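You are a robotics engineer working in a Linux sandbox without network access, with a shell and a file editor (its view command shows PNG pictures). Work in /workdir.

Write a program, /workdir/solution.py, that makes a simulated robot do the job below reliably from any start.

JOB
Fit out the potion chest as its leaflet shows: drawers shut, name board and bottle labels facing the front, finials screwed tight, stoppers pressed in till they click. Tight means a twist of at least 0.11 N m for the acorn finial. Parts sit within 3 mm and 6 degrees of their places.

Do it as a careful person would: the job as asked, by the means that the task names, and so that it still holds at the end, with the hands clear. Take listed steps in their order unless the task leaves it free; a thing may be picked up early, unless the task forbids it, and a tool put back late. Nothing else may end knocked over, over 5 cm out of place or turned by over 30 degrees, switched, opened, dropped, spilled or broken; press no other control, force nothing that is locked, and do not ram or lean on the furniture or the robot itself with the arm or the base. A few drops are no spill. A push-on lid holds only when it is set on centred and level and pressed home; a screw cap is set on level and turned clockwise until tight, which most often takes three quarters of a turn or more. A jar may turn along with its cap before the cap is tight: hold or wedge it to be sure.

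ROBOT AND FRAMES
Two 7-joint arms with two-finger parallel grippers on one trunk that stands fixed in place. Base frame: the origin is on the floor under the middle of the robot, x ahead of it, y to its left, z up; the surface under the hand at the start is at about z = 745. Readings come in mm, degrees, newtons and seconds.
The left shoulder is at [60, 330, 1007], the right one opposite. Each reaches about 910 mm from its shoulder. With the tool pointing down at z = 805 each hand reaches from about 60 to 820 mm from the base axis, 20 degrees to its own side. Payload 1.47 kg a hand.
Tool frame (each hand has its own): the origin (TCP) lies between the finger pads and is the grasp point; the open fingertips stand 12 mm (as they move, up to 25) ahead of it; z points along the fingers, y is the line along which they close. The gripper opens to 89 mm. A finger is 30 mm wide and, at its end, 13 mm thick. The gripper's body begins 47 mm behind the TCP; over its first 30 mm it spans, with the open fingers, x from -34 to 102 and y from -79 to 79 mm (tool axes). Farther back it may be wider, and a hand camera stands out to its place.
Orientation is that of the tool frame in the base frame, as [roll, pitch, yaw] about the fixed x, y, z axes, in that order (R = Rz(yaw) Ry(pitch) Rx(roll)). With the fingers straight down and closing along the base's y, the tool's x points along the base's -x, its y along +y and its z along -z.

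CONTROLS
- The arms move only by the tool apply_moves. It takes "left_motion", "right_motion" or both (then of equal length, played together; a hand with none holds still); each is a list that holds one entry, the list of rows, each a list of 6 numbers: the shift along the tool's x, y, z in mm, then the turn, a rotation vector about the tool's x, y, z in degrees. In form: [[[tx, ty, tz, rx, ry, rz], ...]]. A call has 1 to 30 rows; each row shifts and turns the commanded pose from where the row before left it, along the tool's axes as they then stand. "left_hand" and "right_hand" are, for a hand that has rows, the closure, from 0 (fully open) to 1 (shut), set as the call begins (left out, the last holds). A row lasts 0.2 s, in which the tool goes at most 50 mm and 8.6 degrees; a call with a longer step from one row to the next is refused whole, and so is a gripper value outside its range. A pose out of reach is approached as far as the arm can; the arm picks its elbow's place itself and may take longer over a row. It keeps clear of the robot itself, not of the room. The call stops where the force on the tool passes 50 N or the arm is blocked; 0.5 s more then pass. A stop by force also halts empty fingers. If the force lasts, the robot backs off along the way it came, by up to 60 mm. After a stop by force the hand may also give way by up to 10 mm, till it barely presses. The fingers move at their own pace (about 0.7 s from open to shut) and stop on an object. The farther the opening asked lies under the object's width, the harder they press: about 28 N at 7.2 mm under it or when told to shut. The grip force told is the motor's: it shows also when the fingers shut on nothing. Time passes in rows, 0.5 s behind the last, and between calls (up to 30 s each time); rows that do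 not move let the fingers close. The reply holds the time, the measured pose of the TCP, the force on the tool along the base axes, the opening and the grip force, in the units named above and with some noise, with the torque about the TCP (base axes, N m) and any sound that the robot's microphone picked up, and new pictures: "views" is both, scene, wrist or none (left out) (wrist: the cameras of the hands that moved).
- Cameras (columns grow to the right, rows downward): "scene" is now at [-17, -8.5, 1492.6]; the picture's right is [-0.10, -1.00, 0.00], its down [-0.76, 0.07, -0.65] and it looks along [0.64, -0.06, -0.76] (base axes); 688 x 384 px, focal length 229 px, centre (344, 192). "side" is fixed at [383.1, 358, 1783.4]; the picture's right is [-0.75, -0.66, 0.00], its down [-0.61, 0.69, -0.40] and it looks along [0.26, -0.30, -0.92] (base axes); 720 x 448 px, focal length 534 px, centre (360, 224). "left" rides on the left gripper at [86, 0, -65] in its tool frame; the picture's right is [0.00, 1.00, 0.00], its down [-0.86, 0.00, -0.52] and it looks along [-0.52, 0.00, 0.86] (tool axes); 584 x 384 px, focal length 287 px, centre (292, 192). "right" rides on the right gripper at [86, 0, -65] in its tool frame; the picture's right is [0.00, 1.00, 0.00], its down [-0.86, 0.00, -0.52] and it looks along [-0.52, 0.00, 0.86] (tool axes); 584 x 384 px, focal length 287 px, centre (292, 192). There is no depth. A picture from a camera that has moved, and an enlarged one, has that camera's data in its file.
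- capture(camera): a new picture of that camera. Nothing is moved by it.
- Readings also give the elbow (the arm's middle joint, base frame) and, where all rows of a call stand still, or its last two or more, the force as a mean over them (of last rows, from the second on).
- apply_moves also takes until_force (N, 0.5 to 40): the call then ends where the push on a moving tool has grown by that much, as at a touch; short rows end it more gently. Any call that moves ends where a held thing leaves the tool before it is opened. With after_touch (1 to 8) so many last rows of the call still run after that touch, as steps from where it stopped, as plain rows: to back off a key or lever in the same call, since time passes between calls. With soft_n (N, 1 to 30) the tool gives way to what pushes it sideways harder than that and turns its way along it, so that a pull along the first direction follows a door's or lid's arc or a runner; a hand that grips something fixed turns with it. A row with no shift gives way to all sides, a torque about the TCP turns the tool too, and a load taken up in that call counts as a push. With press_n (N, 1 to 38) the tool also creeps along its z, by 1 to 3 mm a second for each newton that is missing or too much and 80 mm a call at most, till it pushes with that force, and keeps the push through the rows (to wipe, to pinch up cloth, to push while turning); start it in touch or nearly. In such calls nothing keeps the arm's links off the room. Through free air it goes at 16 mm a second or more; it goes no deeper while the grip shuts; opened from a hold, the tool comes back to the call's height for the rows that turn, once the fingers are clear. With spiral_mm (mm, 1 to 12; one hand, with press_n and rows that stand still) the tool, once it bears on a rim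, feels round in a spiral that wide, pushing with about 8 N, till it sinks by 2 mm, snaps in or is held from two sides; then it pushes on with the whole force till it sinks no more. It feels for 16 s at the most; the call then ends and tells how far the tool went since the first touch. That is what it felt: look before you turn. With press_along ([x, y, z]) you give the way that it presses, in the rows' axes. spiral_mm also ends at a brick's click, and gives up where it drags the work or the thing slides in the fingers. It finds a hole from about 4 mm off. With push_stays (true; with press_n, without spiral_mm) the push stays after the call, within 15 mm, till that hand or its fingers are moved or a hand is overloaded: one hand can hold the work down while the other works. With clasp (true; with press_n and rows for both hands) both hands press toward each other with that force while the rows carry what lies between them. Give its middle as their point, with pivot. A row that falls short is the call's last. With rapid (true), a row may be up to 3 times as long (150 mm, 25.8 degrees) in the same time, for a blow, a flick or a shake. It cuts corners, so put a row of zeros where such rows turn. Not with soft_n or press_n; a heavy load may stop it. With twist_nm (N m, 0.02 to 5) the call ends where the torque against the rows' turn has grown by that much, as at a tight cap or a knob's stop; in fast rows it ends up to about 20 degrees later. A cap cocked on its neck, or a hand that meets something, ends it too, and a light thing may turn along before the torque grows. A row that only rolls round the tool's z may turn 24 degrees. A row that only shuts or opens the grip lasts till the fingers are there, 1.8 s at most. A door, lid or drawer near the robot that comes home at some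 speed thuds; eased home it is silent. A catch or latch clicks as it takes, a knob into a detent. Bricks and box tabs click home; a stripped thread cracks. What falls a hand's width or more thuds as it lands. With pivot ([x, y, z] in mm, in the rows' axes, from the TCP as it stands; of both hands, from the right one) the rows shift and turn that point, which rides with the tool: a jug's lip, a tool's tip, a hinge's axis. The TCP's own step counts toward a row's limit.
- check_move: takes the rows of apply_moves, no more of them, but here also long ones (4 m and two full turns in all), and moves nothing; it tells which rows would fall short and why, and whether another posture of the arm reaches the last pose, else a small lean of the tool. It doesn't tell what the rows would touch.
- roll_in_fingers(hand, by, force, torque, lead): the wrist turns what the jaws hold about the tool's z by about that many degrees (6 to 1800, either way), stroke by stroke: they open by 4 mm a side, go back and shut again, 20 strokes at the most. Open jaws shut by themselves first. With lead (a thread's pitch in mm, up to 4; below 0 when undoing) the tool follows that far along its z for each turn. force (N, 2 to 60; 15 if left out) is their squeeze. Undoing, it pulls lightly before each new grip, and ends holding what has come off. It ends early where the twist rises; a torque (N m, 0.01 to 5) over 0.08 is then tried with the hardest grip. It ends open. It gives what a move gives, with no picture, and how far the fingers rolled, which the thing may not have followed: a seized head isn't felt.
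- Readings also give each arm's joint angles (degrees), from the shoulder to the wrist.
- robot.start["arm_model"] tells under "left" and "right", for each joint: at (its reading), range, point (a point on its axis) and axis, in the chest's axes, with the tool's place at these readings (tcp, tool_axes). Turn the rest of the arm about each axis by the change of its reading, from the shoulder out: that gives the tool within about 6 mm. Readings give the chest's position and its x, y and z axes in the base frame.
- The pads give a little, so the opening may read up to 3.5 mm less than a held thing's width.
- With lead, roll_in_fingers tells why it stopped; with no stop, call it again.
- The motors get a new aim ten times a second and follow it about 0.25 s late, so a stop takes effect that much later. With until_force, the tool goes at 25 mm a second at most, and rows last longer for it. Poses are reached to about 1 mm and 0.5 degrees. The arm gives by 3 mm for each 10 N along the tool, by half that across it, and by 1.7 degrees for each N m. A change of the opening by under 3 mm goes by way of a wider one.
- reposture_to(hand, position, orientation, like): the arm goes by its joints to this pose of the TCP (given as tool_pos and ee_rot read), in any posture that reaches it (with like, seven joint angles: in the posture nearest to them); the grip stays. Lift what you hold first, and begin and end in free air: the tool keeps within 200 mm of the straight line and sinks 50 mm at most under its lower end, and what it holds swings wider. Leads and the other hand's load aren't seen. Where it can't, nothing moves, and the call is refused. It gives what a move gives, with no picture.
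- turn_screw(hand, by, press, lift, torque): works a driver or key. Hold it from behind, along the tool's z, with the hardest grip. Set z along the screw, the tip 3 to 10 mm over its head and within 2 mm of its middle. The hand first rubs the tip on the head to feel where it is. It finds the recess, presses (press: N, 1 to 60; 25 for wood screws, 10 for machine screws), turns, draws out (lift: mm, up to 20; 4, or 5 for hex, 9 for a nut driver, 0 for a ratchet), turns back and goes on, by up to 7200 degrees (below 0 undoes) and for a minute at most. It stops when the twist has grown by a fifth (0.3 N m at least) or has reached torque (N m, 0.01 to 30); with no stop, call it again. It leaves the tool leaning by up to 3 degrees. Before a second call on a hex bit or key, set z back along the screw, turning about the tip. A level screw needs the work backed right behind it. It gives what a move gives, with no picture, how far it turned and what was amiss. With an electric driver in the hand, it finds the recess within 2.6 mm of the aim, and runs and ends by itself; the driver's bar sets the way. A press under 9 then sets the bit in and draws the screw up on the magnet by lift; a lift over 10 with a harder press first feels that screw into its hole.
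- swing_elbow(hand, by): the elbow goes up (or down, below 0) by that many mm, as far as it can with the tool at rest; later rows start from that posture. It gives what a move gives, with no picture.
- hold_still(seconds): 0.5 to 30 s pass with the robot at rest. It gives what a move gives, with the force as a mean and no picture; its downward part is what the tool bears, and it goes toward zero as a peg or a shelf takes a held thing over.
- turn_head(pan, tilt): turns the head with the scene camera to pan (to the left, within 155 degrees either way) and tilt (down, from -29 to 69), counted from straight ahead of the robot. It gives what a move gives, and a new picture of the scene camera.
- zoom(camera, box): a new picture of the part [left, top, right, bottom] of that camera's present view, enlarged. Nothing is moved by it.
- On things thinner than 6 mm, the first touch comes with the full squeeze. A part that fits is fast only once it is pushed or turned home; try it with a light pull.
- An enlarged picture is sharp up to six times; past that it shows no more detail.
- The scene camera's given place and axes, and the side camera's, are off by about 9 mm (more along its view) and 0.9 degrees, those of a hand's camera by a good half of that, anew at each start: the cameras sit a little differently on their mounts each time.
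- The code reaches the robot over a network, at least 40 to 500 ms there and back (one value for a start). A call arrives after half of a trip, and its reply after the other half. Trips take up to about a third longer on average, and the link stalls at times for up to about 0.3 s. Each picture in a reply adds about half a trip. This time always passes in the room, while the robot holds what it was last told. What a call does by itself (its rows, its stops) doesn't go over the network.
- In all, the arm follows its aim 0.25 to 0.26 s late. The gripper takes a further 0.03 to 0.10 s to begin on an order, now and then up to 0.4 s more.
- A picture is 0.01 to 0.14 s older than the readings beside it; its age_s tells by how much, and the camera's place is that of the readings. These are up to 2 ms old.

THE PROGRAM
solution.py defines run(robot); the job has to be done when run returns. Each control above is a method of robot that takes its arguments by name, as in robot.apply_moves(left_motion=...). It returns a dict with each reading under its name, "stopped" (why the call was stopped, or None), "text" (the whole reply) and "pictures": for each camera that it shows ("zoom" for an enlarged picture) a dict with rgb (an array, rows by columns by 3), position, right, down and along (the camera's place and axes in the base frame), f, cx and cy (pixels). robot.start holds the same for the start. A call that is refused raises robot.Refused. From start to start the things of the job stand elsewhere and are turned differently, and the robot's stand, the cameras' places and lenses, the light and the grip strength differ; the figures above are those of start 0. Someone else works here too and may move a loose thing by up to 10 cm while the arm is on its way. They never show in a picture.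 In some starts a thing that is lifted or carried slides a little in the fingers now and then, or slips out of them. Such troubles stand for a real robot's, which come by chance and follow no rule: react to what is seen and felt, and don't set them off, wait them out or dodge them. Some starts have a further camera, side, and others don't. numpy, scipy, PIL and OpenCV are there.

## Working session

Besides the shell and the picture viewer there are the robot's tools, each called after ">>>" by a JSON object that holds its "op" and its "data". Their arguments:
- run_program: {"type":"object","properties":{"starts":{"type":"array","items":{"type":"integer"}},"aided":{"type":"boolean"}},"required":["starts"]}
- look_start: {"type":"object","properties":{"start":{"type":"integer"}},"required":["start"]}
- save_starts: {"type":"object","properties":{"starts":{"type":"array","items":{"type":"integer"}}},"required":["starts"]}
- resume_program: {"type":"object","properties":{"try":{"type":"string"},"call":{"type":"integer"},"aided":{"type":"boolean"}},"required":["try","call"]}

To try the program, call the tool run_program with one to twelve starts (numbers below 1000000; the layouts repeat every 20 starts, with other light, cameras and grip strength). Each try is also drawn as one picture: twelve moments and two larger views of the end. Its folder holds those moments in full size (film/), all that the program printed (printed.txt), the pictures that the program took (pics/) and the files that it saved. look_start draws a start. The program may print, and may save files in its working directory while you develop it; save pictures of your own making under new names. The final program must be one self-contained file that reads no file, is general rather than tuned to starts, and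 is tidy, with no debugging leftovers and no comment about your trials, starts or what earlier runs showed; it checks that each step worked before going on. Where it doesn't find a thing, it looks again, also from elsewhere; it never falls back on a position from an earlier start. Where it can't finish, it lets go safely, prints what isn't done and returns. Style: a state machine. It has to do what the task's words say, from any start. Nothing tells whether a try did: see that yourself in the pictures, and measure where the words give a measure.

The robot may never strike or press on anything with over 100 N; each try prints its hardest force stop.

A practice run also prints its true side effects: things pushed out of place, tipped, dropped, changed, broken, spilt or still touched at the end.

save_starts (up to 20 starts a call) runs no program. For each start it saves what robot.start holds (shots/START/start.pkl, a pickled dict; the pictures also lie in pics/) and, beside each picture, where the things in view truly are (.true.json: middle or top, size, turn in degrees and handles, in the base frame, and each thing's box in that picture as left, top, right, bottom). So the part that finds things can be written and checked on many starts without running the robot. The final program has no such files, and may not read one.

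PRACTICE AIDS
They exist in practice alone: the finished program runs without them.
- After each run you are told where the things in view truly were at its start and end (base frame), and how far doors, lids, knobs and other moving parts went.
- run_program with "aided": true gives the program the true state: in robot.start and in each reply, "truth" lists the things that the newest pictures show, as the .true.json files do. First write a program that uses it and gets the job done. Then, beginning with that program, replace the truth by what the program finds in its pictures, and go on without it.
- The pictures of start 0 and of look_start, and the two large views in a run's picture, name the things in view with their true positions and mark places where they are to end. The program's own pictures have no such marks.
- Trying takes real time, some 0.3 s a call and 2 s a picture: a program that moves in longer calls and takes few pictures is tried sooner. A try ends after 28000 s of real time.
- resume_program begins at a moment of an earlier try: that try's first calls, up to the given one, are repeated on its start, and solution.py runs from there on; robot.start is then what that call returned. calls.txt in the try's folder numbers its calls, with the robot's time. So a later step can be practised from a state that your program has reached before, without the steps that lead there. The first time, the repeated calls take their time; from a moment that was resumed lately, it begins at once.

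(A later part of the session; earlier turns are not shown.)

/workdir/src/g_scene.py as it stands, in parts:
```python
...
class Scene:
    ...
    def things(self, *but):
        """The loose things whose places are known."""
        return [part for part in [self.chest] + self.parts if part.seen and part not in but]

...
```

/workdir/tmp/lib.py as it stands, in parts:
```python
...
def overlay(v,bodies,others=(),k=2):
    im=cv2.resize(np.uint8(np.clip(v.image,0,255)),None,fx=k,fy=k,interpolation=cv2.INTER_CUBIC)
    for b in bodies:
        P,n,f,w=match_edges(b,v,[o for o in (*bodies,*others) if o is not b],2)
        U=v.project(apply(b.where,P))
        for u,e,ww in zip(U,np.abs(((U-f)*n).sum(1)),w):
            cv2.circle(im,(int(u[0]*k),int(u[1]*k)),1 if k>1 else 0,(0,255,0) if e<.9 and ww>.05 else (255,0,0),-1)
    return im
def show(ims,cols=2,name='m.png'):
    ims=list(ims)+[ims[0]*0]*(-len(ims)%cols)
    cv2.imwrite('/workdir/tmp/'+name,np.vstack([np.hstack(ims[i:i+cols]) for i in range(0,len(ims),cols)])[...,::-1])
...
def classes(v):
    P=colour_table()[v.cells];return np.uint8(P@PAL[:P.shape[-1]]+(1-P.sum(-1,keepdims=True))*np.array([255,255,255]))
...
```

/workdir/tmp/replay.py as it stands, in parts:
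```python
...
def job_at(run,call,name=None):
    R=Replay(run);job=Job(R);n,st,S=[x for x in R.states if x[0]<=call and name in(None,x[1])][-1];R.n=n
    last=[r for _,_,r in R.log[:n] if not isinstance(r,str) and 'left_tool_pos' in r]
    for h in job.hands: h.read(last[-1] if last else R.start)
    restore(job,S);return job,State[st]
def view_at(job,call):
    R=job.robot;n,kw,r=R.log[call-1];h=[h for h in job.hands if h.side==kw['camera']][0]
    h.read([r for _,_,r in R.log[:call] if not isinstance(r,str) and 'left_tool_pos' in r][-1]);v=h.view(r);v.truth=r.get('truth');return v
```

```bash
cd /workdir && cat tmp/dev.py tmp/devmain.py tmp/resume.py tmp/resmain.py tmp/replay.py tmp/lib.py tmp/tr.sh; tmp/tr.sh 014_start8 55
```

```text
# ======== dev wrapper ========
import pickle, time, traceback, sys, copy
np.set_printoptions(precision=2, suppress=True, linewidth=200)
LOG = None
def note(*a):
    global LOG
    LOG = LOG or open('trace.txt', 'w')
    print(*a, file=LOG, flush=True)
class Rec:
    def __init__(s, robot):
        s._r = robot; s.Refused = robot.Refused; s.start = robot.start; s.log = []; s.n = 0; s.t = 0; s.truth = {}
    def __getattr__(s, name):
        f = getattr(s._r, name)
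        def call(**kw):
            s.n += 1
            try: r = f(**kw)
            except s.Refused as e:
                s.log.append((name, kw, str(e))); note(s.n, '   REFUSED', name, e); raise
            s.log.append((name, kw, r)); s.t = r.get('time', s.t)
            k = kw.get('hand') or ('left' if 'left_motion' in kw else 'right')
            if name == 'capture': note(s.n, 'capture', kw['camera'])
            else:
                extra = [l.replace('the force on the tool changed by as much as was asked','TOUCH')[:70] for l in r['text'].split('\n') if not l.startswith(('left_', 'right_', 'chest ', 'head ', 'time:', 'left joints', 'right joints'))]
                note(s.n, f'{s.t:.0f}s', name[:5], k[0], np.array(r[k + '_tool_pos']), 'F', np.array(r[k + '_wrist_force']), 'w', r[k + '_grip_width'], 'J7', r[k + '_joint angles'][6], kw.get('until_force', ''), extra or '')
            return r
        return call
def instrument():
    fit, run = Scene.fit, Job.run
    def fit2(self, part, where, views, reach, *a, **k):
        score, out = fit(self, part, where, views, reach, *a, **k)
        if len(views) == 1:
            d = inverse(where) @ out
            note('      fit', part.name, f'{score:.2f}', apply(d, part.shape.middle) - part.shape.middle, rotation_of(d), '@', apply(out, part.shape.middle), f'{yaw_of(out):.1f}')
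        return score, out
    Scene.fit = fit2
    sl = Job.sight_load
    def sl2(self, view):
        sc, W = fit(self.scene, self.part, self.part.where, [view], 5, (5, 2, 5, 3, 8, 3), self.hand.tool, turns=False)
        d = inverse(self.hand.tool) @ W; s = self.part.shape
        note('      loose', f'{sc:.2f}', apply(d, s.middle) - apply(self.hand.hold, s.middle), rotation_of(d @ inverse(self.hand.hold)))
        sl(self, view)
    Job.sight_load = sl2
    sight = Scene.in_sight
    def sight2(self, part, view):
        r = sight(self, part, view)
        if r[1] > 0.6 and r[0] < 0.2: note('      in_sight', part.name, f'{r[0]:.2f} {r[1]:.2f}')
        return r
    Scene.in_sight = sight2
    for st in State:
        if st is State.END: continue
        def wrap_(f, st=st):
            def g(self):
                STATES.append((self.robot.n, st.name, snapshot(self)))
                note(f'== {st.name} call {self.robot.n} {self.part.name if self.part else ""} {self.hand.side} cpu {time.process_time():.0f}')
                try: return f(self)
                except Trouble as e: note('   TROUBLE', e); raise
            return g
        setattr(Job, st.name.lower(), wrap_(getattr(Job, st.name.lower())))
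STATES = []
def snapshot(job):
    allp = [job.scene.chest] + job.scene.parts
    ix = lambda p: None if p is None else allp.index(p)
    pl = job.plan
    return copy.deepcopy(dict(board=job.scene.board.where,
        parts=[{k: v for k, v in vars(p).items() if k not in ('shape', 'grasps', 'host', 'kind', 'name', 'seat', 'way', 'entry', 'short', 'period')} for p in allp],
        hands=[dict(eye=vars(h.eye), load=ix(h.load), hold=h.hold, held_width=h.held_width, aim=h.aim) for h in job.hands],
        hand=job.hands.index(job.hand), part=ix(job.part), cal=[job.hands.index(h) for h in job.calibrated],
        plan=pl and dict(vars(pl), hand=job.hands.index(pl.hand), grasp=vars(pl.grasp))))
def restore(job, S):
    allp = [job.scene.chest] + job.scene.parts
    job.scene.board.where = S['board']
    for p, d in zip(allp, S['parts']): vars(p).update(d)
    for h, d in zip(job.hands, S['hands']):
        vars(h.eye).update(d['eye']); h.load = None if d['load'] is None else allp[d['load']]; h.hold, h.held_width, h.aim = d['hold'], d['held_width'], d['aim']
    job.hand = job.hands[S['hand']]; job.part = None if S['part'] is None else allp[S['part']]; job.calibrated = [job.hands[i] for i in S['cal']]
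    pl = S['plan']; job.plan = pl and Plan(**dict(pl, hand=job.hands[pl['hand']], grasp=Grasp(**pl['grasp'])))
def run(robot):
    rec = Rec(robot); t0 = time.time(); instrument()
    try: dev_main(rec)
    except BaseException: traceback.print_exc(file=sys.stdout)
    pickle.dump((rec.start, rec.log), open('log.pkl', 'wb')); pickle.dump(STATES, open('states.pkl', 'wb'))
    print(f'real {time.time() - t0:.0f} cpu {time.process_time():.0f} sim {rec.t:.0f} calls {rec.n}')
def dev_main(robot):
    Job(robot).run()
"resume.py RUN CALL [STATE]: builds a dev solution.py that goes on from the last state change at or before CALL"
import sys,glob,pickle,base64,zlib,os,numpy as np
d=glob.glob(f'/workdir/runs/{sys.argv[1]}*/')[0];start,log=pickle.load(open(d+'log.pkl','rb'));states=pickle.load(open(d+'states.pkl','rb'))
n,st,S=[x for x in states if x[0]<=int(sys.argv[2]) and (len(sys.argv)<4 or x[1]==sys.argv[3])][-1]
start=dict(start,pictures={k:dict(p,rgb=p['rgb'][::16,::16].copy()) for k,p in start['pictures'].items()});start.pop('truth',None)
last=[{k:v for k,v in r.items() if k not in('pictures','truth')} for _,_,r in log[:n] if not isinstance(r,str) and 'left_tool_pos' in r][-1]
def plain(x):
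    if isinstance(x,np.ndarray): return {'__a':x.tolist(),'t':str(x.dtype)}
    if isinstance(x,np.generic): return x.item()
    if isinstance(x,dict): return {k:plain(v) for k,v in x.items()}
    if isinstance(x,(list,tuple)): return [plain(v) for v in x]
    return x
blob=base64.b64encode(zlib.compress(pickle.dumps(plain((start,last,S))))).decode()
open('/workdir/tmp/resmain.py','w').write(f'''def dev_main(robot):
    import base64, zlib
    def back(x):
        if isinstance(x, dict): return np.array(x['__a'], x['t']) if '__a' in x else {{k: back(v) for k, v in x.items()}}
        return [back(v) for v in x] if isinstance(x, list) else x
    start, last, S = back(pickle.loads(zlib.decompress(base64.b64decode("{blob}"))))
    robot.start = start; robot.n = {n}; robot.log = [('past', {{}}, last)] * {n}
    job = Job(robot)
    for h in job.hands: h.read(last)
    restore(job, S); job.run(State.{st})
''')
os.system('/workdir/build.sh dev tmp/resmain.py');print('resume',os.path.basename(d[:-1]),'call',n,st)
def dev_main(robot):
    import base64, zlib
    def back(x):
        if isinstance(x, dict): return np.array(x['__a'], x['t']) if '__a' in x else {k: back(v) for k, v in x.items()}
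        return [back(v) for v in x] if isinstance(x, list) else x
    start, last, S = back(pickle.loads(zlib.decompress(base64.b64decode("eJzNfQd4VcXWtgWs194roIKIENKAJEASCHCQoUmHACGQA0lII50eegslEAi9gzSpgvSEKgr2LnZERFDE3vnX2uudtU9OuN/9nvv/j8/P8YHl3nv2nlnvajOzZqag0uwZx69w/vQqrjm8uGbhtVnZ6RkZ3oTitoWVsr352cXdTl11xRXZSaneiKqBAYE3pHj7Z8dlp6enxGWkZ0VUjQ0JDwsIrF01OKR+QHDtqkGB9YID6vWSp7zeuMz0bHomKCyQn3H+qhPUIDwgHE/kZSZlZcf1T8/sR2+PrRMUEMRP0XvqBAYElXsmOz1zUI7zEL0lyHkgMNh5ZQieG5CZlBGXl5SQnRhRNSwsIEyu9k9KG+DNtJ+gt8rl5PSktOyq8WkDUrzciLAQ/nKd0JCAMP6nQUA9akpwPae+IYEBDWrzG7laQSGhWjFvSt/0PCrcoF5AeO2q9YKCpBS9hKqUmTQgsTyfwoL5fh36VH16LCjQ57F/wyj+H/tIeU4FyVOhzqPlHynHqBDnAeFTkH2uAqPkckVOyXU/VoWG8meJEQ6r6nNFggLDmAMEH90JC3VuBIUG+bQPnKoX6DwXQgymmgWFBIYGNOh1Q79Eb1Z2VeJSUnZSehpqLiLA7w6sz+IiD8XnO3Ww7Q8MDAQLaksp5//tTb7ospOu9up1Q6I3PqFqRnxa7arZSSnM8UBGo169gNBexSTvJOXFnivwp/CmcrJeTAriic7/1LnniU4d35//eKJnZDpXvIU3+gi9PNy/QB62b/SU9R92gv687C281V/+nRKlF+fxn/meqBdBlO4Swlt4WwVtkCJjh3zm2XjnUE9pMYioxTufPjfu4Z3ewlv8FKPYE90lxPmDt/liXuyJwrdw0xd4aU+no9LmsuZfgvCUgR1x0Whh5DbnA/SlfzlN9ZT1OeRc8Rb6qI28r8Nv0sjokb/iNbNS8ezN5RVIns/7Ch/phO9HFzXG8//y1aR/y/0CQHVbBaVyikR9hyej3gf7bVlv4e0VlUz4D257opT/QIRA9lc4HwBur6h1PgjcXlH3pFEtpLin7EnUsOxe1Dk6Nhwi83N/cKezfTh+LYToRh+FlBc+lYVncp4TvKKL+0JGby6vmc7zBZaZVjA90dPzLL6ukvKz5TkaUf/zcw/G1HE56jDPXtXnyt1W5JSwz3mpduV1WQA8hRZHm22o1HUZSf2yczKpSuzdKmf186Z5HfI6bRf/39VxcfHOK8oa4BVRZ20DS4IhA1dmFxde2z8lPT67fmhxTmFlh5lcPDHI+frYTe1uGtvmSk/phUsBLb965mG3NYkhvgUrJaTnpbnlSr/u8W2/KpOv95QWXCp5LLvjdE/p59U3fhn06zK/cpXjU9LTBvh8EI95ovK6fX6f98m39FV+Ba/sT5KXKSwpvKpfPv1fjiBJ/zeY/i8RJq9y/ABvXBYJ4loI4tWZA/rqB+U/86xZaWYzQOZ387M561BvmRPmgEMdMvvMVof61nxtPsVzv5uflLroUL+an8w3DvULUecd6gdzwZx2qC/NJ+ZNh3rTvGzKHGqyGWsGO9RiM8dMdqhFRE3CtRJQC80sM8GhSkyRGeNQs8wUM8yhik2hGelQs81UpaaBKqZrI0BNBjVTy75ujpv9oF40+xzqNXPM7AUPXjEHHeoz86F51aFeNkfMHodaZhaYmQ411UzA14qoLlK/zqajaetQa4m78x2qzOwxmx1qv9lpnnWoA2aX2eRQLxGnn3eo94lHhx3qlPkI3/3cnDSveL1AjN8517m+nDg2y6GWmHlmukPNoRZOdKitZoNZAZx+A06M2A9A56I541CnqYXvONS7xAn59gaz2ixwqGEm16Q5VJZJMwkOtdosxXdXEB+moS7zzVTUpcRMcai5ithsxWkWUSNQ02lmtB92jOxwcHOyGepQM8xEM8ShXlV0ThASu8G5g2aHQx00e8FhV2o3EbeWOtQ4U2ByHWoiSZ68r5Cwk6+lm2TTD/I2xxQ61BbiwjKH2kbUcofaa7abdQ71DsnHAcjHB4QOU+fNGfOhQ11wtMUiNttMN+NU6uXbw02eSXWoTJNq+jpUb9PVtHOoc/Smkw71EyH1tUO9Te2XL75AkrPdoSaZMdCiXJNhBoAaZBIdKofa1R/YpQK7ZSQphZfBTq7NJwTGqRYVKE6j/K4xYgVAzOoY4ySITSO+DgE6h81Ohyo1u81Gh9phNptVDrWGvjwXml8C6RlDEpflUOPNSJPjUAUmHzI42gw16bg2GPwbS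XdT0KJFphh6twJvfoG+vFURKwNiJ4HYJ6RvJ5R6WRGbTPXId64PJS4OhIwkmT4OlWYSTW+H6m/iTGeH6mO6Q+c/JD06rlq0CK0aYbIdKt9km2RQmSbJD7tsercXlEVsKenRZNWsSYriFHBuNuyjaz3nkQ0YpxZwpNo9q1m+lLWKk3Gtg2ljmkN7reUtVFs9yYxCO6g9kLJxJMuZQGeYyUB7h4IaZYZUQGzaZSRlFbVTsHuRNPk5h/qArPALDvWeecMcdaiTeu0DspQvKGITVL9Zs0QeBpFW9wGVZOIg4TPNWD8erqFvizWfQG0YoojlqAVM9cMuj7Dz17EMMxB6zLZGyk4lKRbOXaKfeE2yXOYZ2Kld0IQ9ZK2XONQ+sjbLYM92mtXQrEnwWcwv4dwX5mPzure8dckk6RkAaewJuRyjmLA+ZaF+I0CNpbuDVIvSwD8r8eO07DQqPcSP2kR8Ex9xjLybIPayOQq7fIxslNjlV0gHxWu+TvagVBFz9ZtlJFWlXuzwa8SnLdCONGCXTzj21XpLiSlUy1zoyXzguZrihyJIlaW2mPXQxWTSWtFeL2utQz1NUu/xw+Qw4bRaEROqpnncVHWoGNPYBEE7LCZHyT+sU/lPB18HQxrZx++EdVpu5nnFzoyD3uWTjU5SxAaBspo1ligXp3RYJiuNKdSSnqqpeZAZK3mujjGHxOI/a54xCxVF4csOolc61F6i1zvUAWr5JkVsOGEx0K8+u0ly50NPkkx76EQqOMwaKDXL0mvMmzRgNxYSwPHeZGC3BLq4iixaEeyUjd7GUvtz/Si20MnAzmrMh+QtDwLFPWYN9Ol5IDucONcXsnkUnnQwaY/oTnXzKDB+jjhiSwwGEvGml+mGVlqrPZTsQbofdmzt0rR+A/2km2Vf3jeRnsxSnAYDxXHwPq5mcPQrWr5A4+XlyiHX320168iSWMSGEN8HAPGV4OtOatUCP95sJ+2Y41CNTTjkurlpaho5VBvTyjRzqA6mnXnKoToqxX6xL+qzEPV5hqxriUPdaG4w16Atw+A7Mkgq4h3qUfOQuR/faGkaOFR/kuY42IBjQKe/6Qeu7yfZFIw7mfbQ2evpd61DTSdJGQX+DwFfRxASQqWaAZDBa00lcyXQyYV+5mvclE7PxeEb7fCNEZeRfabEPrIPTEcrfeOSZNQlH2XnUg0lIl5IvnmScm2GT6w4A9ZkHWEqUVk/igylFg1NqHnQod6laHCXQ3Uh69UCsjQCbckmaZYvjuavQ4JmQ/vnUT1mgCoBtY2kQmLcRibChKKsjcVYhqVVd5u7zO2wDTtgL7h/chzXtuMt+5UqonqJpvZW3bmJfjdAFtLA9TyqtfAw2ASaOg41gTg7CndzwesswikFOKWibBIhJhLl9r2GaoRCcgfbyhYsWakkxSlFdVEk1O1zsO0R38s9F7HV8534yiI2mOrTw7negH5VHOoS9bM+d6i69BMJr0d3H4PcDMW3M6gFEj3M4VgN+j0fvatFLCWgFmhPbwH66xtY6x2qtqllHneoFNPChDjUcfLJGxzqDnO7udWhrjOVjTMYY2IJ5eoO9aSpgzqHmwBTw6G8hJP0QwYSZxMg1wWwTiOJdyJRszn6d6hq5mFzH7QoBzgxnmIBM7l/hfol430D2PtCuvuYWCBre0L5xBmJg4eoXR5Bb5S3jCd6EHCaBG0pIc0aDZm2vU6Og8dA7/iaRWwBeULb85wHz1JCz0wAEjbKnqk2t4j9Kfi/GJgsJUqQWMaRuUOtoKvzoNWWWsqRuZYoQX1mo78+mvgpHjuROCFyVKwjGPtIi1YD7ZWQgJVUf7H/m8nOSg0CSAKqwULEQHcakSzUdqgIuiZUCN2vDg7nQttcvcthBPxwSiak+kIq+pleQCweXr2taQ3bw9azv58+uThN1n5DkSI2S8cEyBoBJzc6J3knjlvErjZXQHKH0rONoa2LTFO8fZlpolQ0dH4W/Mkk4ntT1GeRidJr0eDmUsQvy7lHABSXKIpL4FeX8siAQy2muokEbCSZ64m2DIcMD6EeYaRDDSJLFAIOJ8EmLSbd74KaZsJ/tiCf+ziwC4Yu1ietFDsfQ164LrSov2kNJBLgx9gft1T+9wWKadCsMPOECYOdGaA9zBSg6CI2Qe0exyD5oMYpZSPJYu31lyhiLnbzyulYK5KMWrieC+8VSa25F9gtBpfY2rUEYv1MIGzNbMV4MZCdROgIds1MVxMOCTfwVK2ov9ME3OxhGjrUjeZWRB5TCZ0E2ItM08GhVhMC4pXW0H2Xc93R5lzzNEoMNp1Qv0TI+l3mHnOTQ91kbsE3rjf/QkRxK1lc8W19SQLCoE8DgEkc1bQbJDkLtWpE+ittC6aISFpUj3oaUjbaBKFH3tw0MREOxXFmGupnP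dUMjfOLtL9YrD38OSSro3xsYUXEoqgeVaDV7U2AQ7Uh+RLLUUDlhK9jSROiUIsFqM9E1acJiuxask7Spw03T+F9MaYbsGtOlJRtabrjfb2IN10daitJgNj/Z6mOXtiGAnBuJsmuoNjO3Gfugt71w1tyyZ9EoaXD4MdKiGqvb+kInc2HPhWRhrYGD3NNG5WAdn52j6O3EdDPmmgHoxMDKhhRci1TxTzpUDw+1NFP26aTPuVfxhZKbDG7nI75I8ZjMqMVsafpJ3xtTRx+xKHSyKM0AHadgd1m8iKjUJ/BiO7XkS2c5mcLo6hMPYdqopLL14LQvqfx5pvMnZDwOI3o7jIPwop1Jbm3vTrb5jYUZzwBdOJhjZ8iu/eoQxWSJhjFqZ0fOtPobivUNA0aOJ4ojx81gSh5C8cWtq85GDFgKOlTA6DzEDzkExS1CE4RRIvF4THY1nhLH0ij2zNjxKwttN5rnvosFyf2XtaPFRNlEetE0bpw2JAGVEcLFkFjJqkfG03visS3V+JaIfmlGGjWamiWawsjCR2xHB7SrEZKSat43EJiT444BwDPUCDG0Vs1XHvEPAB0AtAL7kdeRmShC30vALbQCyQWUl07ofUjYDNnEdfF301V7CYodqMpqhQ9GUV+MUZrJZKSpD29XB0xCDE1wLUqJGdS01SqgaDDvTWx2jxSOga8GgPr7o6Asj6NRp2LEeu5492Mk6Vm+UT3cSSvMYpJY1iEwZCg4YSelZah8NOt6Sf8H0vvEs1ar/MQS3jEFsgW6qzAROjnBB4ZgJWwd7dTfVPxtST4ygXknQXFKcQ74VdPihRCYUOGgTc9yUKG47vjEaGMpvpH431xaFEqYRwN+9HR1HeoRNJaaVFLkpQaimIrWBIbg3QjGRTcuf8kkSSPpvRTSryrG3nkUZ3tiJ69y7MgfYCJ1aeFislCHeXma+N9cHKvWcSmUFtjoK1rIXNTSYvEh84hjyJWYibZwBZo1WJ4jE0UZ6/yo9bx+LAftZreJ+NnzxAl42crSXvnQ/omQdImkAyIxyggTOx4cj56SJMIRWv/p0Fy52g8NYokKhXy1hNc5z6axIWBpBN3OtR1Ghs3oahBtKMX+fAwWJcsRJxuJD+U+Q4dsxF/kt4tT8X7lXX7cglk53sBMYvTIh+cZl1Wx8b7UBaxF80BjPUuJd5lgNdTIOGZFB80BGVjhsHUwkhIUCyu5dBdsfBZGmUMoeciULMR0BP6AqxTNsWK4Shr39JbOdeV+ClS34ki84cdKpYimBrQrOaIb1tTnC2W8ini/8PQmHqIpZqT9ZJrjSmml5EA0iZELRxH3O1QEeSX7nEojvyEeoJ8qsSZdclGSx++FXnkIHy3GWrPscUAyNFUSM8Msioj0d7xiAaHquRRzxWzxK4+ub1ld7a2RKPG8jrGM8Uyvsq5AqUO9RrhKOP8PDsrI93PU+yxElIwGvo9j+ohlugT8555yaFOmjcxv/OCziWwNxUtmkY6kwArNhmSO43aEgctz4ccchzRVfEUjU4n9MKhEzFAbCBZRfEnA8jGhQB3e7cv4Sgc7kD69ghkIQq+sj3JgnhSjyJrTANEMi0IW9HA/vRGmYGhXj0sDl2B53Pjwh5kbyV+2UpeQrz6TqJXgtoCainxbSowtnN1PI8gvmQ9WZ8SWBc7rsXjhyWK2JuEisx+vmNeBXZvaAZEmdmNnIRiHUcpJm5KlH1U51BPE2Yy6/QBlZZcgX1mB2Y9RutcXypZB9G2MJJn4WZDpkGFg+LRZvE2kdT7EO1tSrwWfW9GmERCs1ogamzJvSDwuqn2CJvgOe7DhOPNDfG+CPqu7VOFoocZSlG7+Db6F1FyXdJPkYAAjVZrkqZWB2UjqD1mG+bv9pjnQPEs8zaHOmT2Yp6b8RRvsU0pHs9Z61AH9bnd9JY1es2dbfnafGHedq5/ZN7GnOcxekZGxHkGZwE0fRK0dTGh3x3IngCyv5rvzZeqn5Llst1sxNjsQPItsUDMjo0n6TgU94fFi+83u5Bb0VC5Gc3ogf9NwX8P0dFAzKNxfgsg5lHsGDGJPJoQZhFALMIHMZGPBmQhg4FYCLALYnwcqo7itFUzNNZpdoyL03N0d4lal62wUYeRcXPY4bp9bilQ3AN0XlSO89zmTmjbKnj/t5x8JovYedKP95zrPNO5D5zbiXFYziyZAgtox/4Pku6sUn0SC8hzV8ccimcMZQ7VzbgZrLN+uRz5wsL0go93qc3EiaXgXDBknXUiTBFrDH2y6LQifGIq6Fgz6FiMD2KRQIxnCur76Rjru1jUEP1uEP0kXia8YEf3k28Qvuwi9ET+S4lXG1WftoL/B+APeDZoD5DdriWeh+15WX2O+xyjI1rwHl09BPlg7CxiH5Mne1ElYxu01eb9TKWId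hjkqwjzKc9r9gqXfQn6+S4QO0h1E1ly5yynqX6O0zF0jgEHQe/s7Bnbmsf8+Mq8buinWa0InxhoVkvoGGuW3G1OSEWpZknZSLWKDenN9SroWKjqWDB0LIS1DNhZ+zif4wLoySaMSh/UrJ5XSTt2QXesL9lOVmoJcNoFnN4gqZYcrrc1F/B9zTt7jyjByfVSkkPk5SzIyjlJadlhxTm+6Zrlcz8llzI6cyzylTvZFO+ZzS6XvFkh67OWfw5rVIvvrpm6c/cL/3PWZ9S5xMzNVQ8v9JRG923zxsW1f3qiPh27/cOjUXf+p6xPPOaJsgVL8aryBRObeKIHXZQ0Tsn5zIz+H3M+1z244bqgGmcTmw8vn++ZTP1Z8eqJpg/6bf0pmm3vd60vxdCtoA9rMN6drvO2PKcqI8aTOCfLoTiXYRgs3XC8haNueXMxSbxQnUkyxX4nU4QlkjyKvmvH7eMg0wMpMpI+20yKb+V9C+i7ElckkOyLFVpBpeMgb1MxVtiYLI30k0ZTS9rALmzE+OhHZGdGwdbuQi9lsRmj4+J9MTK/jWLQFEj3RsRcr5BMC1VItZJ+RA7xtDnsxExEoG+SnRiudmYicUTeNIVsQBrKW2oa1VLiphnEw0zwdTjs/EbqV04BOl7wn3MYh6HEFETtiyjOF3+whaxPAqzdZETdo6mOtsfUHdZgOiHQDJYuEdQknzGGbHB9CZXpjOdSMT63Qmc8Vis1h0qI91mj3DxGcUoabMVS8MAdvx1MLZLvDjBPwze1J2sldrATeaknIBVecDiB7oq1OqK9bO6BSfwdZh6gnpXl+hziUx5qNgnULJ2NJo8Ku7yEamRHX+3dfYTffNQsHq0aq3PpzHX5tjuetpauyWzQs4RoHKipoFwkNumI9h7CLA3UYvTD91G9pI9WRtG9zL4fppgmC21ehVGE4/TGfKVErl+nd4tUHCVUxL9sVlnI0ZGs4dQm4Sb3rRvBM9RGr3MTxSfCq67kTSR2H+TT1+wJ/xJi7kMmwNPku6op14tIhqW23JMVH9OOUJNRwhiK6JrAIkxEW1YQPqPQ5q2IrCYQ5smQkRzVGDs6xtk/0vr1xPVYUJMRt66hN/cA/wtxl6ke0NEiRL< truncated 14844 characters >h4/lxdnORqWyM9Wzxa/b7rPyP1Wnft+bjzQrPpfTa3Zxq03NWieXpexiLdOCaTvJEgNpnzUB2qRDdfWMSZmA61THfC7639n5a62UG8ylt/3fyule4i3oCsQS3YBbu0hOdS7GhnPUit7znbvifKWhQDK6AYeBmtfIz8fxVYkkV6tshanzPSJWvCnZt0T0nmJX5bFMUvdaadM4Ikc46Xsm2GhZnpM1s1EYh1VPtofVFn9s8Ola2zyZMUsSIt6/ZclqtOlOiSwSGa+TlNzzNYTFJqRxbm6+JNu4t1tsbBqUQJJrzBmNQqWe0Cj/E0BhL1dSbDnqDunqoeped283nQ9RVFe36z3f6wgeJZX08Ids90dlEMUaqunszt4llbbesWPaN7Fy/kcai9qkG7dZEzZ+JKbsNxZ7mJRfFDJ6+RqRfZ4zkULx12TwQYAts1D/yfqUs23XnIWepP5vmcXbAEOrFSd2dfQVf9KcZzvl+JGZpPkE96LHHcYN1ELp20uzEou4XGIH0uX2cZml/mBHX3jHT3fHtePB4B+9EIlsQ91dtF0T03vYHun85aGQSttKc7++IZABSDdIzYta28aEWQraZzzVt1Y8slamVX6IaVR/jsC1D7fXTxhLNZiOjyeuRGuDMKK+kNC6DL9hSD1bqz+wpCYIHitMCvxCqlGLF5fiW8fH6RQ3FvTaKbTMWkLfHpYWBnN/YbShrlgc7GA6cYQsD2emJ8TkZvBJwsii0URffc9KZUthFQjNQz7xvCzjTm01gqoGgRY28Y6Ee5Z3QHK2Ic3dRRytpWq5UBulexr6+sBV9ZTe3tOl4e51BsRyWz41Unf6v8MpecwuvjM1PjUtMTvCm8aCT5tuuuuIL+LbwqPru4F6906XRUFriUNT+z8c4hn7X0lHnKcCB3XOTOp8+Nq+Ipi9x+cHrPmj97orvc0rPmTwene8r6HHB2pvUWVs6MTxvgLRbR8ZR57WHeILzO1V7YWje6V4HP1cs/e519tv/S//hsV1vT/tH/07NUy4x0YoitZXRb+41s+Ya7SOd/c7vJCawNKliAPYeTU5wrcrtjC6wYGnnW4ZEnOtWn1dE5RbiaWRuvyYyRlUX/m9v5tm2p4/GVROff/tTISvH5SVm2jbqvsRKl3/k0IuqCLBLyRO3f/8nKqNMvlm9j1PbWc+Ou+bnYU3r6755Fr7dt5Ck9c0+3z+/z1pbbp5LPvN3/1aZEjOy7Y+PwLp7STzsHxw97wJkI85R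+Gf18QWjqUU/Ul7+dfOS10308UUuq1ckLmn5ESn/5Z/uWd393LRExtVcNyU8p/+1SPeDd/6R3auM1WSlJCV6nlZPkj7fw6ux+GSLL+Z9Zjo8BMi22CfMKr89OT0+Ji8/3KocsP9wD4e2XpRp6TLw+53tbK6fVVf56c5KTKjlalvzhrVdc4dSsRYhUqOxJ3qT53DhP2b2kbJ6Nd3qiY8NIo3o+4Sn95YbGGSvevcET3dk+HL+OHxnqTf5Y3vP/sYoln3GrqApU9j/r17+5/Vh/WKS8DVCBQS+KtXFuP1UDt3O2AeTMGT6lsy3z+uA10TmDfEr/h9t50NmyTufx7bRDIkHe5O/cFqpSKRHlq12lX/a72KRqbBlJ+Ee8nC/PT8KPsDn96RAR7T5pmNDjIVLHO0/tfbPHeLl96rv0pGYDwjxRZ1lHEz/0RM0TNRPJ++rTnJ//qnaJlE92/PaUPk+qRY9K6S9sjb76fcP7X0U29dPs+yGuWnNXbpN/kxZazUr+w4pvRbZ0u0PYkvyXyxVXoyKsTtzvq1ERfvr8v68ZOTJ2WtdmZadnZHgTitsWVsr25mcXd/voqiuuyE5K9UZUDQqpF1D/Bt4jPs5R9Yz0rIiqsaGBIQH1alcNDmwQEFS7alh4vYCgXvKQ1xuXmZ5NjwQ1CA8Ir121TiA/ERQcFlAfT+RlJmVlx/VPz+xHr4+tExQQ6jwVLM+Weyg7PXNQjvNUYEBgkPNAYIj8Yx8ckJmUEZeXlJCdGFE1LCwgTK72TyLvmWk/Qq+Vy8nsrqqSZ03xciuC6geE0duCQp22cG2DQkMDGtSmAnQ9NFyuNAhoYNuW0jc9j8qFhAUE1q4aEhLElQ4KIV6E97rBWbHqy6OQkMAArmxoWDi/LigwvEFAoH2uHJvC+IvUvPBw90V+XLL8qceP1i//kD+X6O9g5+8Q+5wfk8JxuSKX5Lofm+oQeIwktbc+s8tpdbDDKPoiXQoDH4N96m95VSck1Ckc3KCBw4XgsJAAqle/RG9WdlW7Qhh1V2kJDKzPb5KH2LnQA7FB/EAg/upVu2qsQwf5X7BXe/W6IdEbn1A1Iz6tdtXspBRmtlPbevUC6vUqJkkn+S72RPf5QVbv3lROxsXxDQ6DPU46BZs45VcJSQpv9JF2ebj/MNHh0l3z4C77QJkLb/UXfKdE6c+wlaUvooQt6i28rYIWSJGxjncb6ildzO7u4Z16xVt4i58+UNu6iFXG23zhLvZE4Vu46Yu5tCcQ8VhZHdiN6Gth5KP73i0Vjzprm9ryB3srV+KmQh+VkffF2NdkWwdTHIfW3lxeeeT57JX4/oiF9uiJx8RuFf7LV4nA/cFSkyjlfrffLC8raJTwUrn+qTXtgjIBdntF/SrP/6hiSwAIAtlf1xiAcOHx7RUVzgeB2yuqnfO1skZfwidH2ar+YCGIQxxbespe6bzNuuBGVkZ9VFFe2ATHeZQNssd5FGP9feHN5VXSeb5AXYZydXoenvfRThv6VXBA5T1RBaf+b25XdP5Uu/K6XCzhsm26KZPnHG9WuW96fGaCLuV3YPOeLErfNOoUBQSXfo08U/9rT1ST+tXfXVb3d9Lxvx59r3ZOhLhSup20Y2w2F7jY+43vPvNE1W/20iMdP33LE93muZcCd/8VLz61fs+WA3rfcZ+ntEnA+JeWfbOFX3xpzvdTb/RET5ielvD6N/H/pkmXaZvfRgQZ8ZnZDkedtuQlejO95dvSM+m6flft/4A/+Uufo2Nf8JT23Z6Ve8/791LPKbjNtMTX29q2/NLpzqI4KtCx0u8lRwZ6ovq+mTww8aPrKNxYcaK7577+0pa+xx/aUvLLRSL2vXjs3ve284t//LtZfnNqy4w6Ywddn/rftqVSltebVjyx8LqktDhHWjjASEhP8xZPKqycnZlEkmOuYMySu93mBPZuI7usXZfW7PqTXJe/dmYcJoMXvTvt72vu+YLsQu+7fpu/fL5t5F9/zfrXXVxgyvuLZ97pibopbfWZk5/sot7jsQlbzw3dK4286ZaPe//5x7ueqOg9d269b3GkA9iu4Mq/UiOnLf1y0h0h/2Ujk/tQ1Scmx9PfbZP70t+TkvvR3/+uXYkLdyVG9j7Kn/857r7UGZ7S8E+Xzhv5Vw1qV/d5Nyzfcatt10+PL1yWSgUWHLmy5p5HPVEdXn+g5y0f1aWeyA5zsnTzTdKuDicevHvTe994oiLuH3rsjs2l/OK/s++4rgu364cPn9iw5Z9pV3bv07cvaj+BP3+6Svsz73lK291Setu0vZWoXd4GCdn5o227Tl0RdTKCCvSZnbfrYHtPaew3YzPbj9zric7qEX22ZUh1ea7nlaHFfzxxwhPV9ti4908vfYNf/OdVbz8Syu3aNbTK5uP/TLviag3uUDn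Iw5//fchDt/zsKe18/Yw2ISNTPdGjmoZGnnt+tW3XnyHt2sZwgQ/abWz3paf09irddoXvu4bk8F8/hr7ZsFieu/1Qk3vSFiV4ojpff8X83hk7HLyaVR85jto1tde/ulx/8R9pV9SFdpU+7ryEescv5ebm9t24wRP5d+KJIccr3eSJHvrVs+8e9BiRL7qdtuDVmU6BD5PWbfBE3ddl+qBqH5JB7HLn8O0vn/9V2nV9j7hhNy+h9t8Tdut3BW9nOvr1V7O6jkF8s7DOgDX/TLvO7o5qkrz6EPmGa3t9XKPlS57IVw7mDojMjvFEjzx26paf75+BviDdrtLjCynQ/uOXPZE/ts1auTHyrCe6458f1n6+hjPn74n87Jcjn+ZNPe3Z//3C459ce66t065Lp9u8xXi9NO6mbsP/mXadzLgqaP6Q/Z6o81/9fdWsOX08UXXfv5h9ZUGCJ3pYww9bfNblrLTr/Fd/vdGl2xmnQP53SfdT73BW/LeNtzb0RKee+iOlxIOucuQ7bZI233W1p/TaH799v0ujP5x2Hb5y/evUrqLe/f6OaPLP6Ndnlc4npLx9gyfq3H3maED91zyloQfGrQhc2tMTPfzlpp/sfniT1JduF575sJFTYE7Ioys9pQ3/3Fv9wejDnmjvXfcfbPC22IPSJr03Tbv6ljRPVOWJP0UXL3vJaddzDw/exnLY4/7Plw79Z9r12tGQsM9ue8YT9e1nizd+ei7CE3X1r2saJoaspna9/uMdleaWSn3pdmbw2SedAld92ZPsYXR0cNtrn+tA9rDzo2e8W84Drx2V3/vj0SGe0uof/Hllt4+qOO3aN2dzb8Zr2LFHT+b+M3J4+qq236dfOO0p/erR+g2r/n7JU1p3f3z+K1svUCDVedx1n3/ZDIMpj9Zv+mZcRy7Q7oojv40gQYvodl/VW+YRXr1/2XhNsNiDqCfCphU+VYUC28eq7crbfU2s064Lu/N/ZLwOXJFx+pl/yB5eWtqwZwZ9fszMtIEvdV/lifw6+IHNt+TW8kQPKr71UrfbuwsOdDslcVtVKTDgyvWeyOeDKj/4x/NLPWWxi6LfT75b2rX/61rbn71yfKln/66grBWptwaI3fip+lhq18pjn2yYUvMfatfO66vXSpjqKS375p2wb+Lv9ESe3fnDLzWLH6N2jb8r+VykxBtRfPvX9C1SIHTAKs/+DQH9+j60doin7Kk199x1j6xH9Ow/G5NfPCbod0/k4ZLEA3U3bEG7FpGfn7AibWLzrkH/ULv++HZ43TebeKKWPtKzfXr6257Ifd2f2NTutZXUrsKYv/bt+1rw4tsZlV+VAoHXFXkiCw5/3S6gpI+nLOG1gbeHLrtX2rWv2bipTR674Nk/seZbKw7+/a6069KLp6ldq7IG/R6+/B9qV8r4FX+1LvFEHauz9J7zL5AcXtw3bNiUVUOpXRPWHuqaB3/Lt78fWtspsPLWP9t79m/e0/3euGqzPdHVXjoT9sKD56RdFxe3Dq+981+e/QdLtq69dW+ItOt8zF0OXrPnPLTj/3m7vIWVE+PTErQPc7V3sGwIVzk1PSctu9hP775/pPFv+Z7SgeHffV90lhSrW53ft98acKsn6o2Iah0+veMHkc+B1R5IrzLobi6w9dF9LVd6ogpavTz/x7CrPWU3jrjq220BicKXbgtXHq/Vn95X0LJ+0bZJTqC9J/bJfrs8ZY99v633lnFd/+vOTIo3jTdwu/Dj3lq11vxcWGlAfJLvwZXfjelZ6ejN7xNxdFz/D05PJmLoZ5Nm77+9/Hv4RenxzlBrYnoK/3tDojclwY4Y2GoUXh2flFq+33fq+34XihtQP+1s5bJaPd9I8TRaMO+H4mZbPyDT26g05tMhg4RV9naULdBozhUb5u/PzfdEJ/2wv+aRVWXlWdBo2eoaIXf2vIaDWOePJ3rKz5VTey1Y9F+yypHsd0Wyk9+vaGkzq3+av44s7b0FM6bOJZc2bEiTq2++9ydP1HsnajXYef0FWNr6PzX9bNY6LtCj4T5z0VM66rGY58Z+8Y4n+qrEfn92WrNemjvs8fcanror1xM1qkWtHWE7/+ICY97/q+Fnnug7M7rVSBge+N9K+Ge38c0L31xqWGl6s+TPfRpCRZ5s9mBC+tdENKx28u/lVPkL3qPXbqr7nh8rkr90FOSM8/dXt/l8Nvmsf8xwNOL+ETdmTaRXjZlSOOrBewiZ+NHVb/34BepDLX9w9d8t38EcI25H2QKN8scWXr/3qbc9ZSOWNQi8t8HxywJ8rTuREF30qDs5818A7CXhJRWn3nthJR6vICm+ul98Cmu8udJcQbczUuLTitvmeAP+D52+pxU="))))
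    robot.start = start; robot.n = 55; robot.log = [('past', {}, last)] * 55
    job = Job(robot)
    for h in job.hands: h.read(last)
    restore(job, S); job.run(State.CHOOSE)
"replay(run, index or (state,nth)) -> job restored at that state with a robot that replays the log"
from lib import *
exec(compile(open('/workdir/tmp/dev.py').read(),'dev.py','exec'),globals())
LOG=sys.stdout
class Replay:
    Refused=Refused
    def __init__(s,run):
        s.start,s.log=pickle.load(open(glob.glob(f'/workdir/runs/{run}*/log.pkl')[0],'rb'));s.n=0
        s.states=pickle.load(open(glob.glob(f'/workdir/runs/{run}*/states.pkl')[0],'rb'))
    def __getattr__(s,name):
        def call(**kw):
            if s.n>=len(s.log) or s.log[s.n][0]!=name: raise SystemExit(f'diverged at {s.n+1}: {name} {str(kw)[:200]}')
            s.n+=1;r=s.log[s.n-1][2]
            if isinstance(r,str): raise Refused(r)
            return r
        return call
def job_at(run,call,name=None):
    R=Replay(run);job=Job(R);n,st,S=[x for x in R.states if x[0]<=call and name in(None,x[1])][-1];R.n=n
    last=[r for _,_,r in R.log[:n] if not isinstance(r,str) and 'left_tool_pos' in r]
    for h in job.hands: h.read(last[-1] if last else R.start)
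    restore(job,S);return job,State[st]
def view_at(job,call):
    R=job.robot;n,kw,r=R.log[call-1];h=[h for h in job.hands if h.side==kw['camera']][0]
    h.read([r for _,_,r in R.log[:call] if not isinstance(r,str) and 'left_tool_pos' in r][-1]);v=h.view(r);v.truth=r.get('truth');return v
import glob,pickle,json,sys,os,time
for _f in sorted(glob.glob('/workdir/src/[a-y]_*.py')): exec(compile(open(_f).read(),_f,'exec'),globals())
np.set_printoptions(precision=2,suppress=True,linewidth=200)
sys.path.insert(0,'/workdir/tmp')
CAM=np.eye(4);CAM[:3,:3]=np.array([[0,1,0],[-.8555,0,-.5177],[-.5177,0,.8555]]).T;CAM[:3,3]=(86,0,-65)
SH={'potion chest':chest_shape(),'potions name board':name_board_shape(),'acorn finial':finial_shape(),'cork stopper':stopper_shape()}
for c in('pink','cream','blue'): SH[c+' chest drawer']=drawer_shape(c)
for c in BOTTLES: SH[c+' potion bottle']=bottle_shape(c)
def mkview(p,eye,w=89):
    v=View(p,eye);v.tool=v.nominal@inverse(CAM);v.blinds=[Body(finger_shape(round(w)),v.tool)];return v
def truebodies(T):
    out=[]
    for t in T:
        if t['name'] in SH and not t.get('tilt'):
            s=SH[t['name']];W=upright((0,0,0),t['yaw']);W[:3,3]=np.array(t['centre'])-apply(W,s.middle)
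            if abs(W[2,3]-754.3)<1.5: W[2,3]=754.3
            b=Body(s,W);b.name=t['name'];out.append(b)
    return out
def overlay(v,bodies,others=(),k=2):
    im=cv2.resize(np.uint8(np.clip(v.image,0,255)),None,fx=k,fy=k,interpolation=cv2.INTER_CUBIC)
    for b in bodies:
        P,n,f,w=match_edges(b,v,[o for o in (*bodies,*others) if o is not b],2)
        U=v.project(apply(b.where,P))
        for u,e,ww in zip(U,np.abs(((U-f)*n).sum(1)),w):
            cv2.circle(im,(int(u[0]*k),int(u[1]*k)),1 if k>1 else 0,(0,255,0) if e<.9 and ww>.05 else (255,0,0),-1)
    return im
def show(ims,cols=2,name='m.png'):
    ims=list(ims)+[ims[0]*0]*(-len(ims)%cols)
    cv2.imwrite('/workdir/tmp/'+name,np.vstack([np.hstack(ims[i:i+cols]) for i in range(0,len(ims),cols)])[...,::-1])
PAL=np.array([(200,170,110),(150,150,160),(0,0,0),(130,85,40),(40,130,40),(255,255,210),(255,150,190),(40,90,255),(255,220,0),(150,0,220),(0,220,220),(255,120,0),(220,0,0),(90,30,30)])
def classes(v):
    P=colour_table()[v.cells];return np.uint8(P@PAL[:P.shape[-1]]+(1-P.sum(-1,keepdims=True))*np.array([255,255,255]))
class Refused(Exception): pass
def logviews(run):
    "views of a logged run in order: (call number, side, view); hands"
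    start,log=pickle.load(open(f'/workdir/runs/{run}/log.pkl','rb'))
    class R: pass
    R.start=start;H={k:Hand(R,k) for k in('left','right')};V=[]
    for i,(n,kw,r) in enumerate(log):
        if isinstance(r,str): continue
        if n=='capture' and kw['camera'] in H: v=H[kw['camera']].view(r);v.side=kw['camera'];v.call=i+1;v.truth=r.get('truth');v.opening=H[v.side].opening;V.append(v)
        elif 'left_tool_pos' in r: [h.read(r) for h in H.values()]
    return H,V
def errors(sc,T):
    E=[]
    for p in sc.things():
        b=min(T,key=lambda t:length(t['centre']-p.middle));E.append([*(p.middle-b['centre']),0 if p.round else wrap(yaw_of(p.where)-b['yaw'])])
    return np.array(E)
#!/bin/bash
# tr.sh RUN from to : trace between call numbers
awk -v a=$2 -v b=${3:-99999} '/^[0-9]/{n=$1} /^==/{n=$4} n>=a && n<=b' /workdir/runs/$1*/trace.txt | sed 's/  */ /g; s/stopped in row \([0-9]*\) ([a-z]* hand): /r\1 /; s/; the commanded.*//' | cut -c1-170
== CHOOSE call 55 left cpu 1
== APPROACH call 55 pink drawer left cpu 7
56 142s apply l [403.6 207.8 894.7] F [-0.6 -0.5 -0.7] w 79.8 J7 147.6 
57 145s repos l [293.8 214.1 859.4] F [-0.1 0.2 -0.7] w 79.8 J7 61.3 
58 capture left
 fit pink drawer 1.51 [0.6 0.2 0. ] [0. 0. 0.03] @ [318.42 213.68 772.95] -90.0
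== GRASP call 58 pink drawer left cpu 11
59 150s apply l [294. 214.2 859.5] F [0.3 0.3 0.8] w 79.8 J7 61.4 
60 153s apply l [294.1 214.1 789.7] F [ 0.1 0.8 -0.1] w 79.8 J7 73.2 3.0 
61 capture left
 fit pink drawer 1.30 [-0.12 0.05 0.01] [0. 0. 0.08] @ [318.47 213.8 772.96] -90.0
62 155s apply l [293.8 214.1 789.8] F [ 0. 0.1 -0.2] w 56.2 J7 73.2 
== LIFT call 62 pink drawer left cpu 11
63 159s apply l [294.3 214.2 859.6] F [ 0. 0.7 -0.2] w 56.2 J7 62.0 12 
64 capture left
 loose 1.35 [ 0.66 1.04 -0.9 ] [-0.04 0.69 0.04]
 fit pink drawer 1.16 [0.86 0.31 0.1 ] [ 0.25 -0.02 -0.05] @ [319.25 213. 842.81] -90.0
== ALIGN call 64 pink drawer left cpu 11
65 162s repos l [387.4 -14.2 890.9] F [ 0. 0.6 -0.3] w 56.2 J7 63.7 
66 capture left
 loose 1.37 [ 1.35 0.17 -0.43] [-0.09 -0.45 -0.12]
 fit pink drawer 1.32 [0.12 0.72 0.2 ] [ 0.08 -0.04 0.09] @ [413.13 -15.51 874.41] -89.9
 fit chest 0.96 [-0.22 0.77 -0. ] [-0. -0. -0.1] @ [519.78 -82.11 854.53] -90.2
67 164s apply l [388.5 -14.3 891. ] F [-0.7 0.3 -1.4] w 56.2 J7 62.7 
68 168s apply l [393.8 -14.6 806.7] F [ 0.2 -0.1 0.3] w 56.2 J7 68.3 3.0 
69 capture left
 loose 1.42 [-0.17 0.02 -0.51] [-0.13 0.58 0.09]
 fit pink drawer 1.34 [ 0. -0.44 -0.1 ] [ 0.17 0.02 -0.14] @ [418.96 -16.05 789.93] -90.4
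== INSERT call 69 pink drawer left cpu 13
70 169s apply l [395.7 -14.6 807.1] F [ 0. -0.1 -0.4] w 56.2 J7 68.0 
71 170s apply l [395.8 -13.4 805.7] F [ 0.4 -0.1 -0.8] w 56.2 J7 68.6 
72 171s apply l [396.9 -14.8 806.6] F [-0.4 0. 0.3] w 56.2 J7 68.4 
73 172s apply l [395.9 -14.3 805.8] F [ 0.1 0.1 -0.1] w 56.2 J7 67.9 
74 173s apply l [400. -14.4 805.8] F [-0.2 1.2 -0.7] w 56.2 J7 67.5 4.0 ['r5 TOUCH
75 174s apply l [395.6 -14.6 806.2] F [ 0.4 0.5 -1.5] w 56.2 J7 67.6 
76 175s apply l [395.8 -14.4 806.3] F [-0.4 0.6 -0.6] w 56.2 J7 67.6 
77 176s apply l [396.8 -15.5 806.2] F [0.6 0.1 0. ] w 56.2 J7 67.6 
78 177s apply l [396.7 -15.3 806. ] F [ 0.2 -0.3 -0.6] w 56.2 J7 68.8 
79 177s apply l [395.5 -15.2 805.6] F [-0.2 0.3 -0.4] w 56.2 J7 68.7 
80 178s apply l [396. -16.7 807.2] F [ 0.2 -0.3 -0.3] w 56.2 J7 67.0 
81 179s apply l [396.3 -15.2 806.1] F [ 0.2 0.3 -0.8] w 56.2 J7 68.5 
82 181s apply l [400.3 -14.5 805.9] F [ 0. 0.8 -0.5] w 56.2 J7 68.0 4.0 ['r6 TOUCH
83 182s apply l [396.4 -16.5 806.7] F [-0.3 -0.1 -0.1] w 56.2 J7 67.0 
84 182s apply l [395.7 -15.2 806.7] F [ 0. 0.4 -0.4] w 56.2 J7 68.7 
85 183s apply l [395.6 -15.4 806.7] F [-0.1 0.8 -1.5] w 56.2 J7 68.6 
86 184s apply l [396.5 -15.4 807.3] F [-0.6 -1.1 0.4] w 56.2 J7 67.0 
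87 184s apply l [396.7 -14.4 807. ] F [ 0. -0.5 -1.4] w 56.2 J7 67.3 
88 185s apply l [396.5 -14.3 806.9] F [ 1.3 -0.2 -0.1] w 56.2 J7 68.3 
89 186s apply l [396.5 -15.7 806.8] F [ 0. 0.9 -0.8] w 56.2 J7 68.4 
90 187s apply l [395.1 -14.7 807.8] F [ 0.9 -0.5 0.3] w 56.2 J7 68.4 
91 188s apply l [396.4 -14.6 807.5] F [-1. 0.1 -0.3] w 56.2 J7 68.2 
92 194s apply l [439.5 -14.7 806.5] F [-1.5 2.5 0.7] w 56.2 J7 61.8 4.0 
93 196s apply l [447.2 -14.9 806.3] F [-0.6 3. 0.3] w 56.2 J7 60.8 4.0 
94 197s apply l [447.1 -15.7 806. ] F [0.4 0.4 0.2] w 66.1 J7 60.9 
95 199s apply l [446.9 -16.2 875.5] F [-0.2 -0.4 -0.3] w 65.9 J7 56.9 
== SHUT call 95 pink drawer left cpu 13
96 201s apply l [447.1 -16.3 875.6] F [-0.1 -0.4 0.6] w 0.0 J7 56.9 
97 203s repos l [391.9 -14.9 869.6] F [ 0.5 -0.1 0.4] w 0.0 J7 65.0 
98 206s apply l [391.9 -15.7 799.8] F [ 0.6 -0.4 0.7] w 0.0 J7 71.5 3.0 
99 210s apply l [433.4 -15.5 801. ] F [-0.3 -1. 1.3] w 0.0 J7 65.4 4.0 
100 212s apply l [441.1 -16. 799.7] F [-1.1 -0.6 -0.4] w 0.0 J7 64.0 4.0 ['r11 TOUCH
101 213s apply l [427.1 -15.8 799.6] F [-0.8 0.3 0.1] w 0.0 J7 67.0 
102 216s apply l [426.8 -15.2 869.2] F [-0.3 0.7 -0.2] w 88.9 J7 61.3 
== CHECK call 102 pink drawer left cpu 13
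103 capture left
 fit chest 1.17 [-0.13 0.81 0. ] [-0. -0. -0.16] @ [520.59 -81.98 854.8 ] -90.4
 fit pink drawer 0.70 [ 0.11 1.57 -0.36] [ 0.09 -0. 0.83] @ [511.92 -15.94 789.16] -89.5
 TROUBLE the pink drawer is not in its place
== RECOVER call 103 pink drawer left cpu 13
== FINISH call 103 pink drawer left cpu 13
```

```bash
cd /workdir && cat > tmp/v1.py <<'E'
from replay import *
run,call=sys.argv[1],int(sys.argv[2])
job,st=job_at(run,call+int(sys.argv[3]) if len(sys.argv)>3 else call)
v=view_at(job,call)
sc=job.scene
show([overlay(v,[],k=1),classes(v),],2,'m2.png')
show([overlay(v,sc.things(),k=2)],1)
E
cd tmp && python v1.py 014_start8 103
```

```text
(no output)
```

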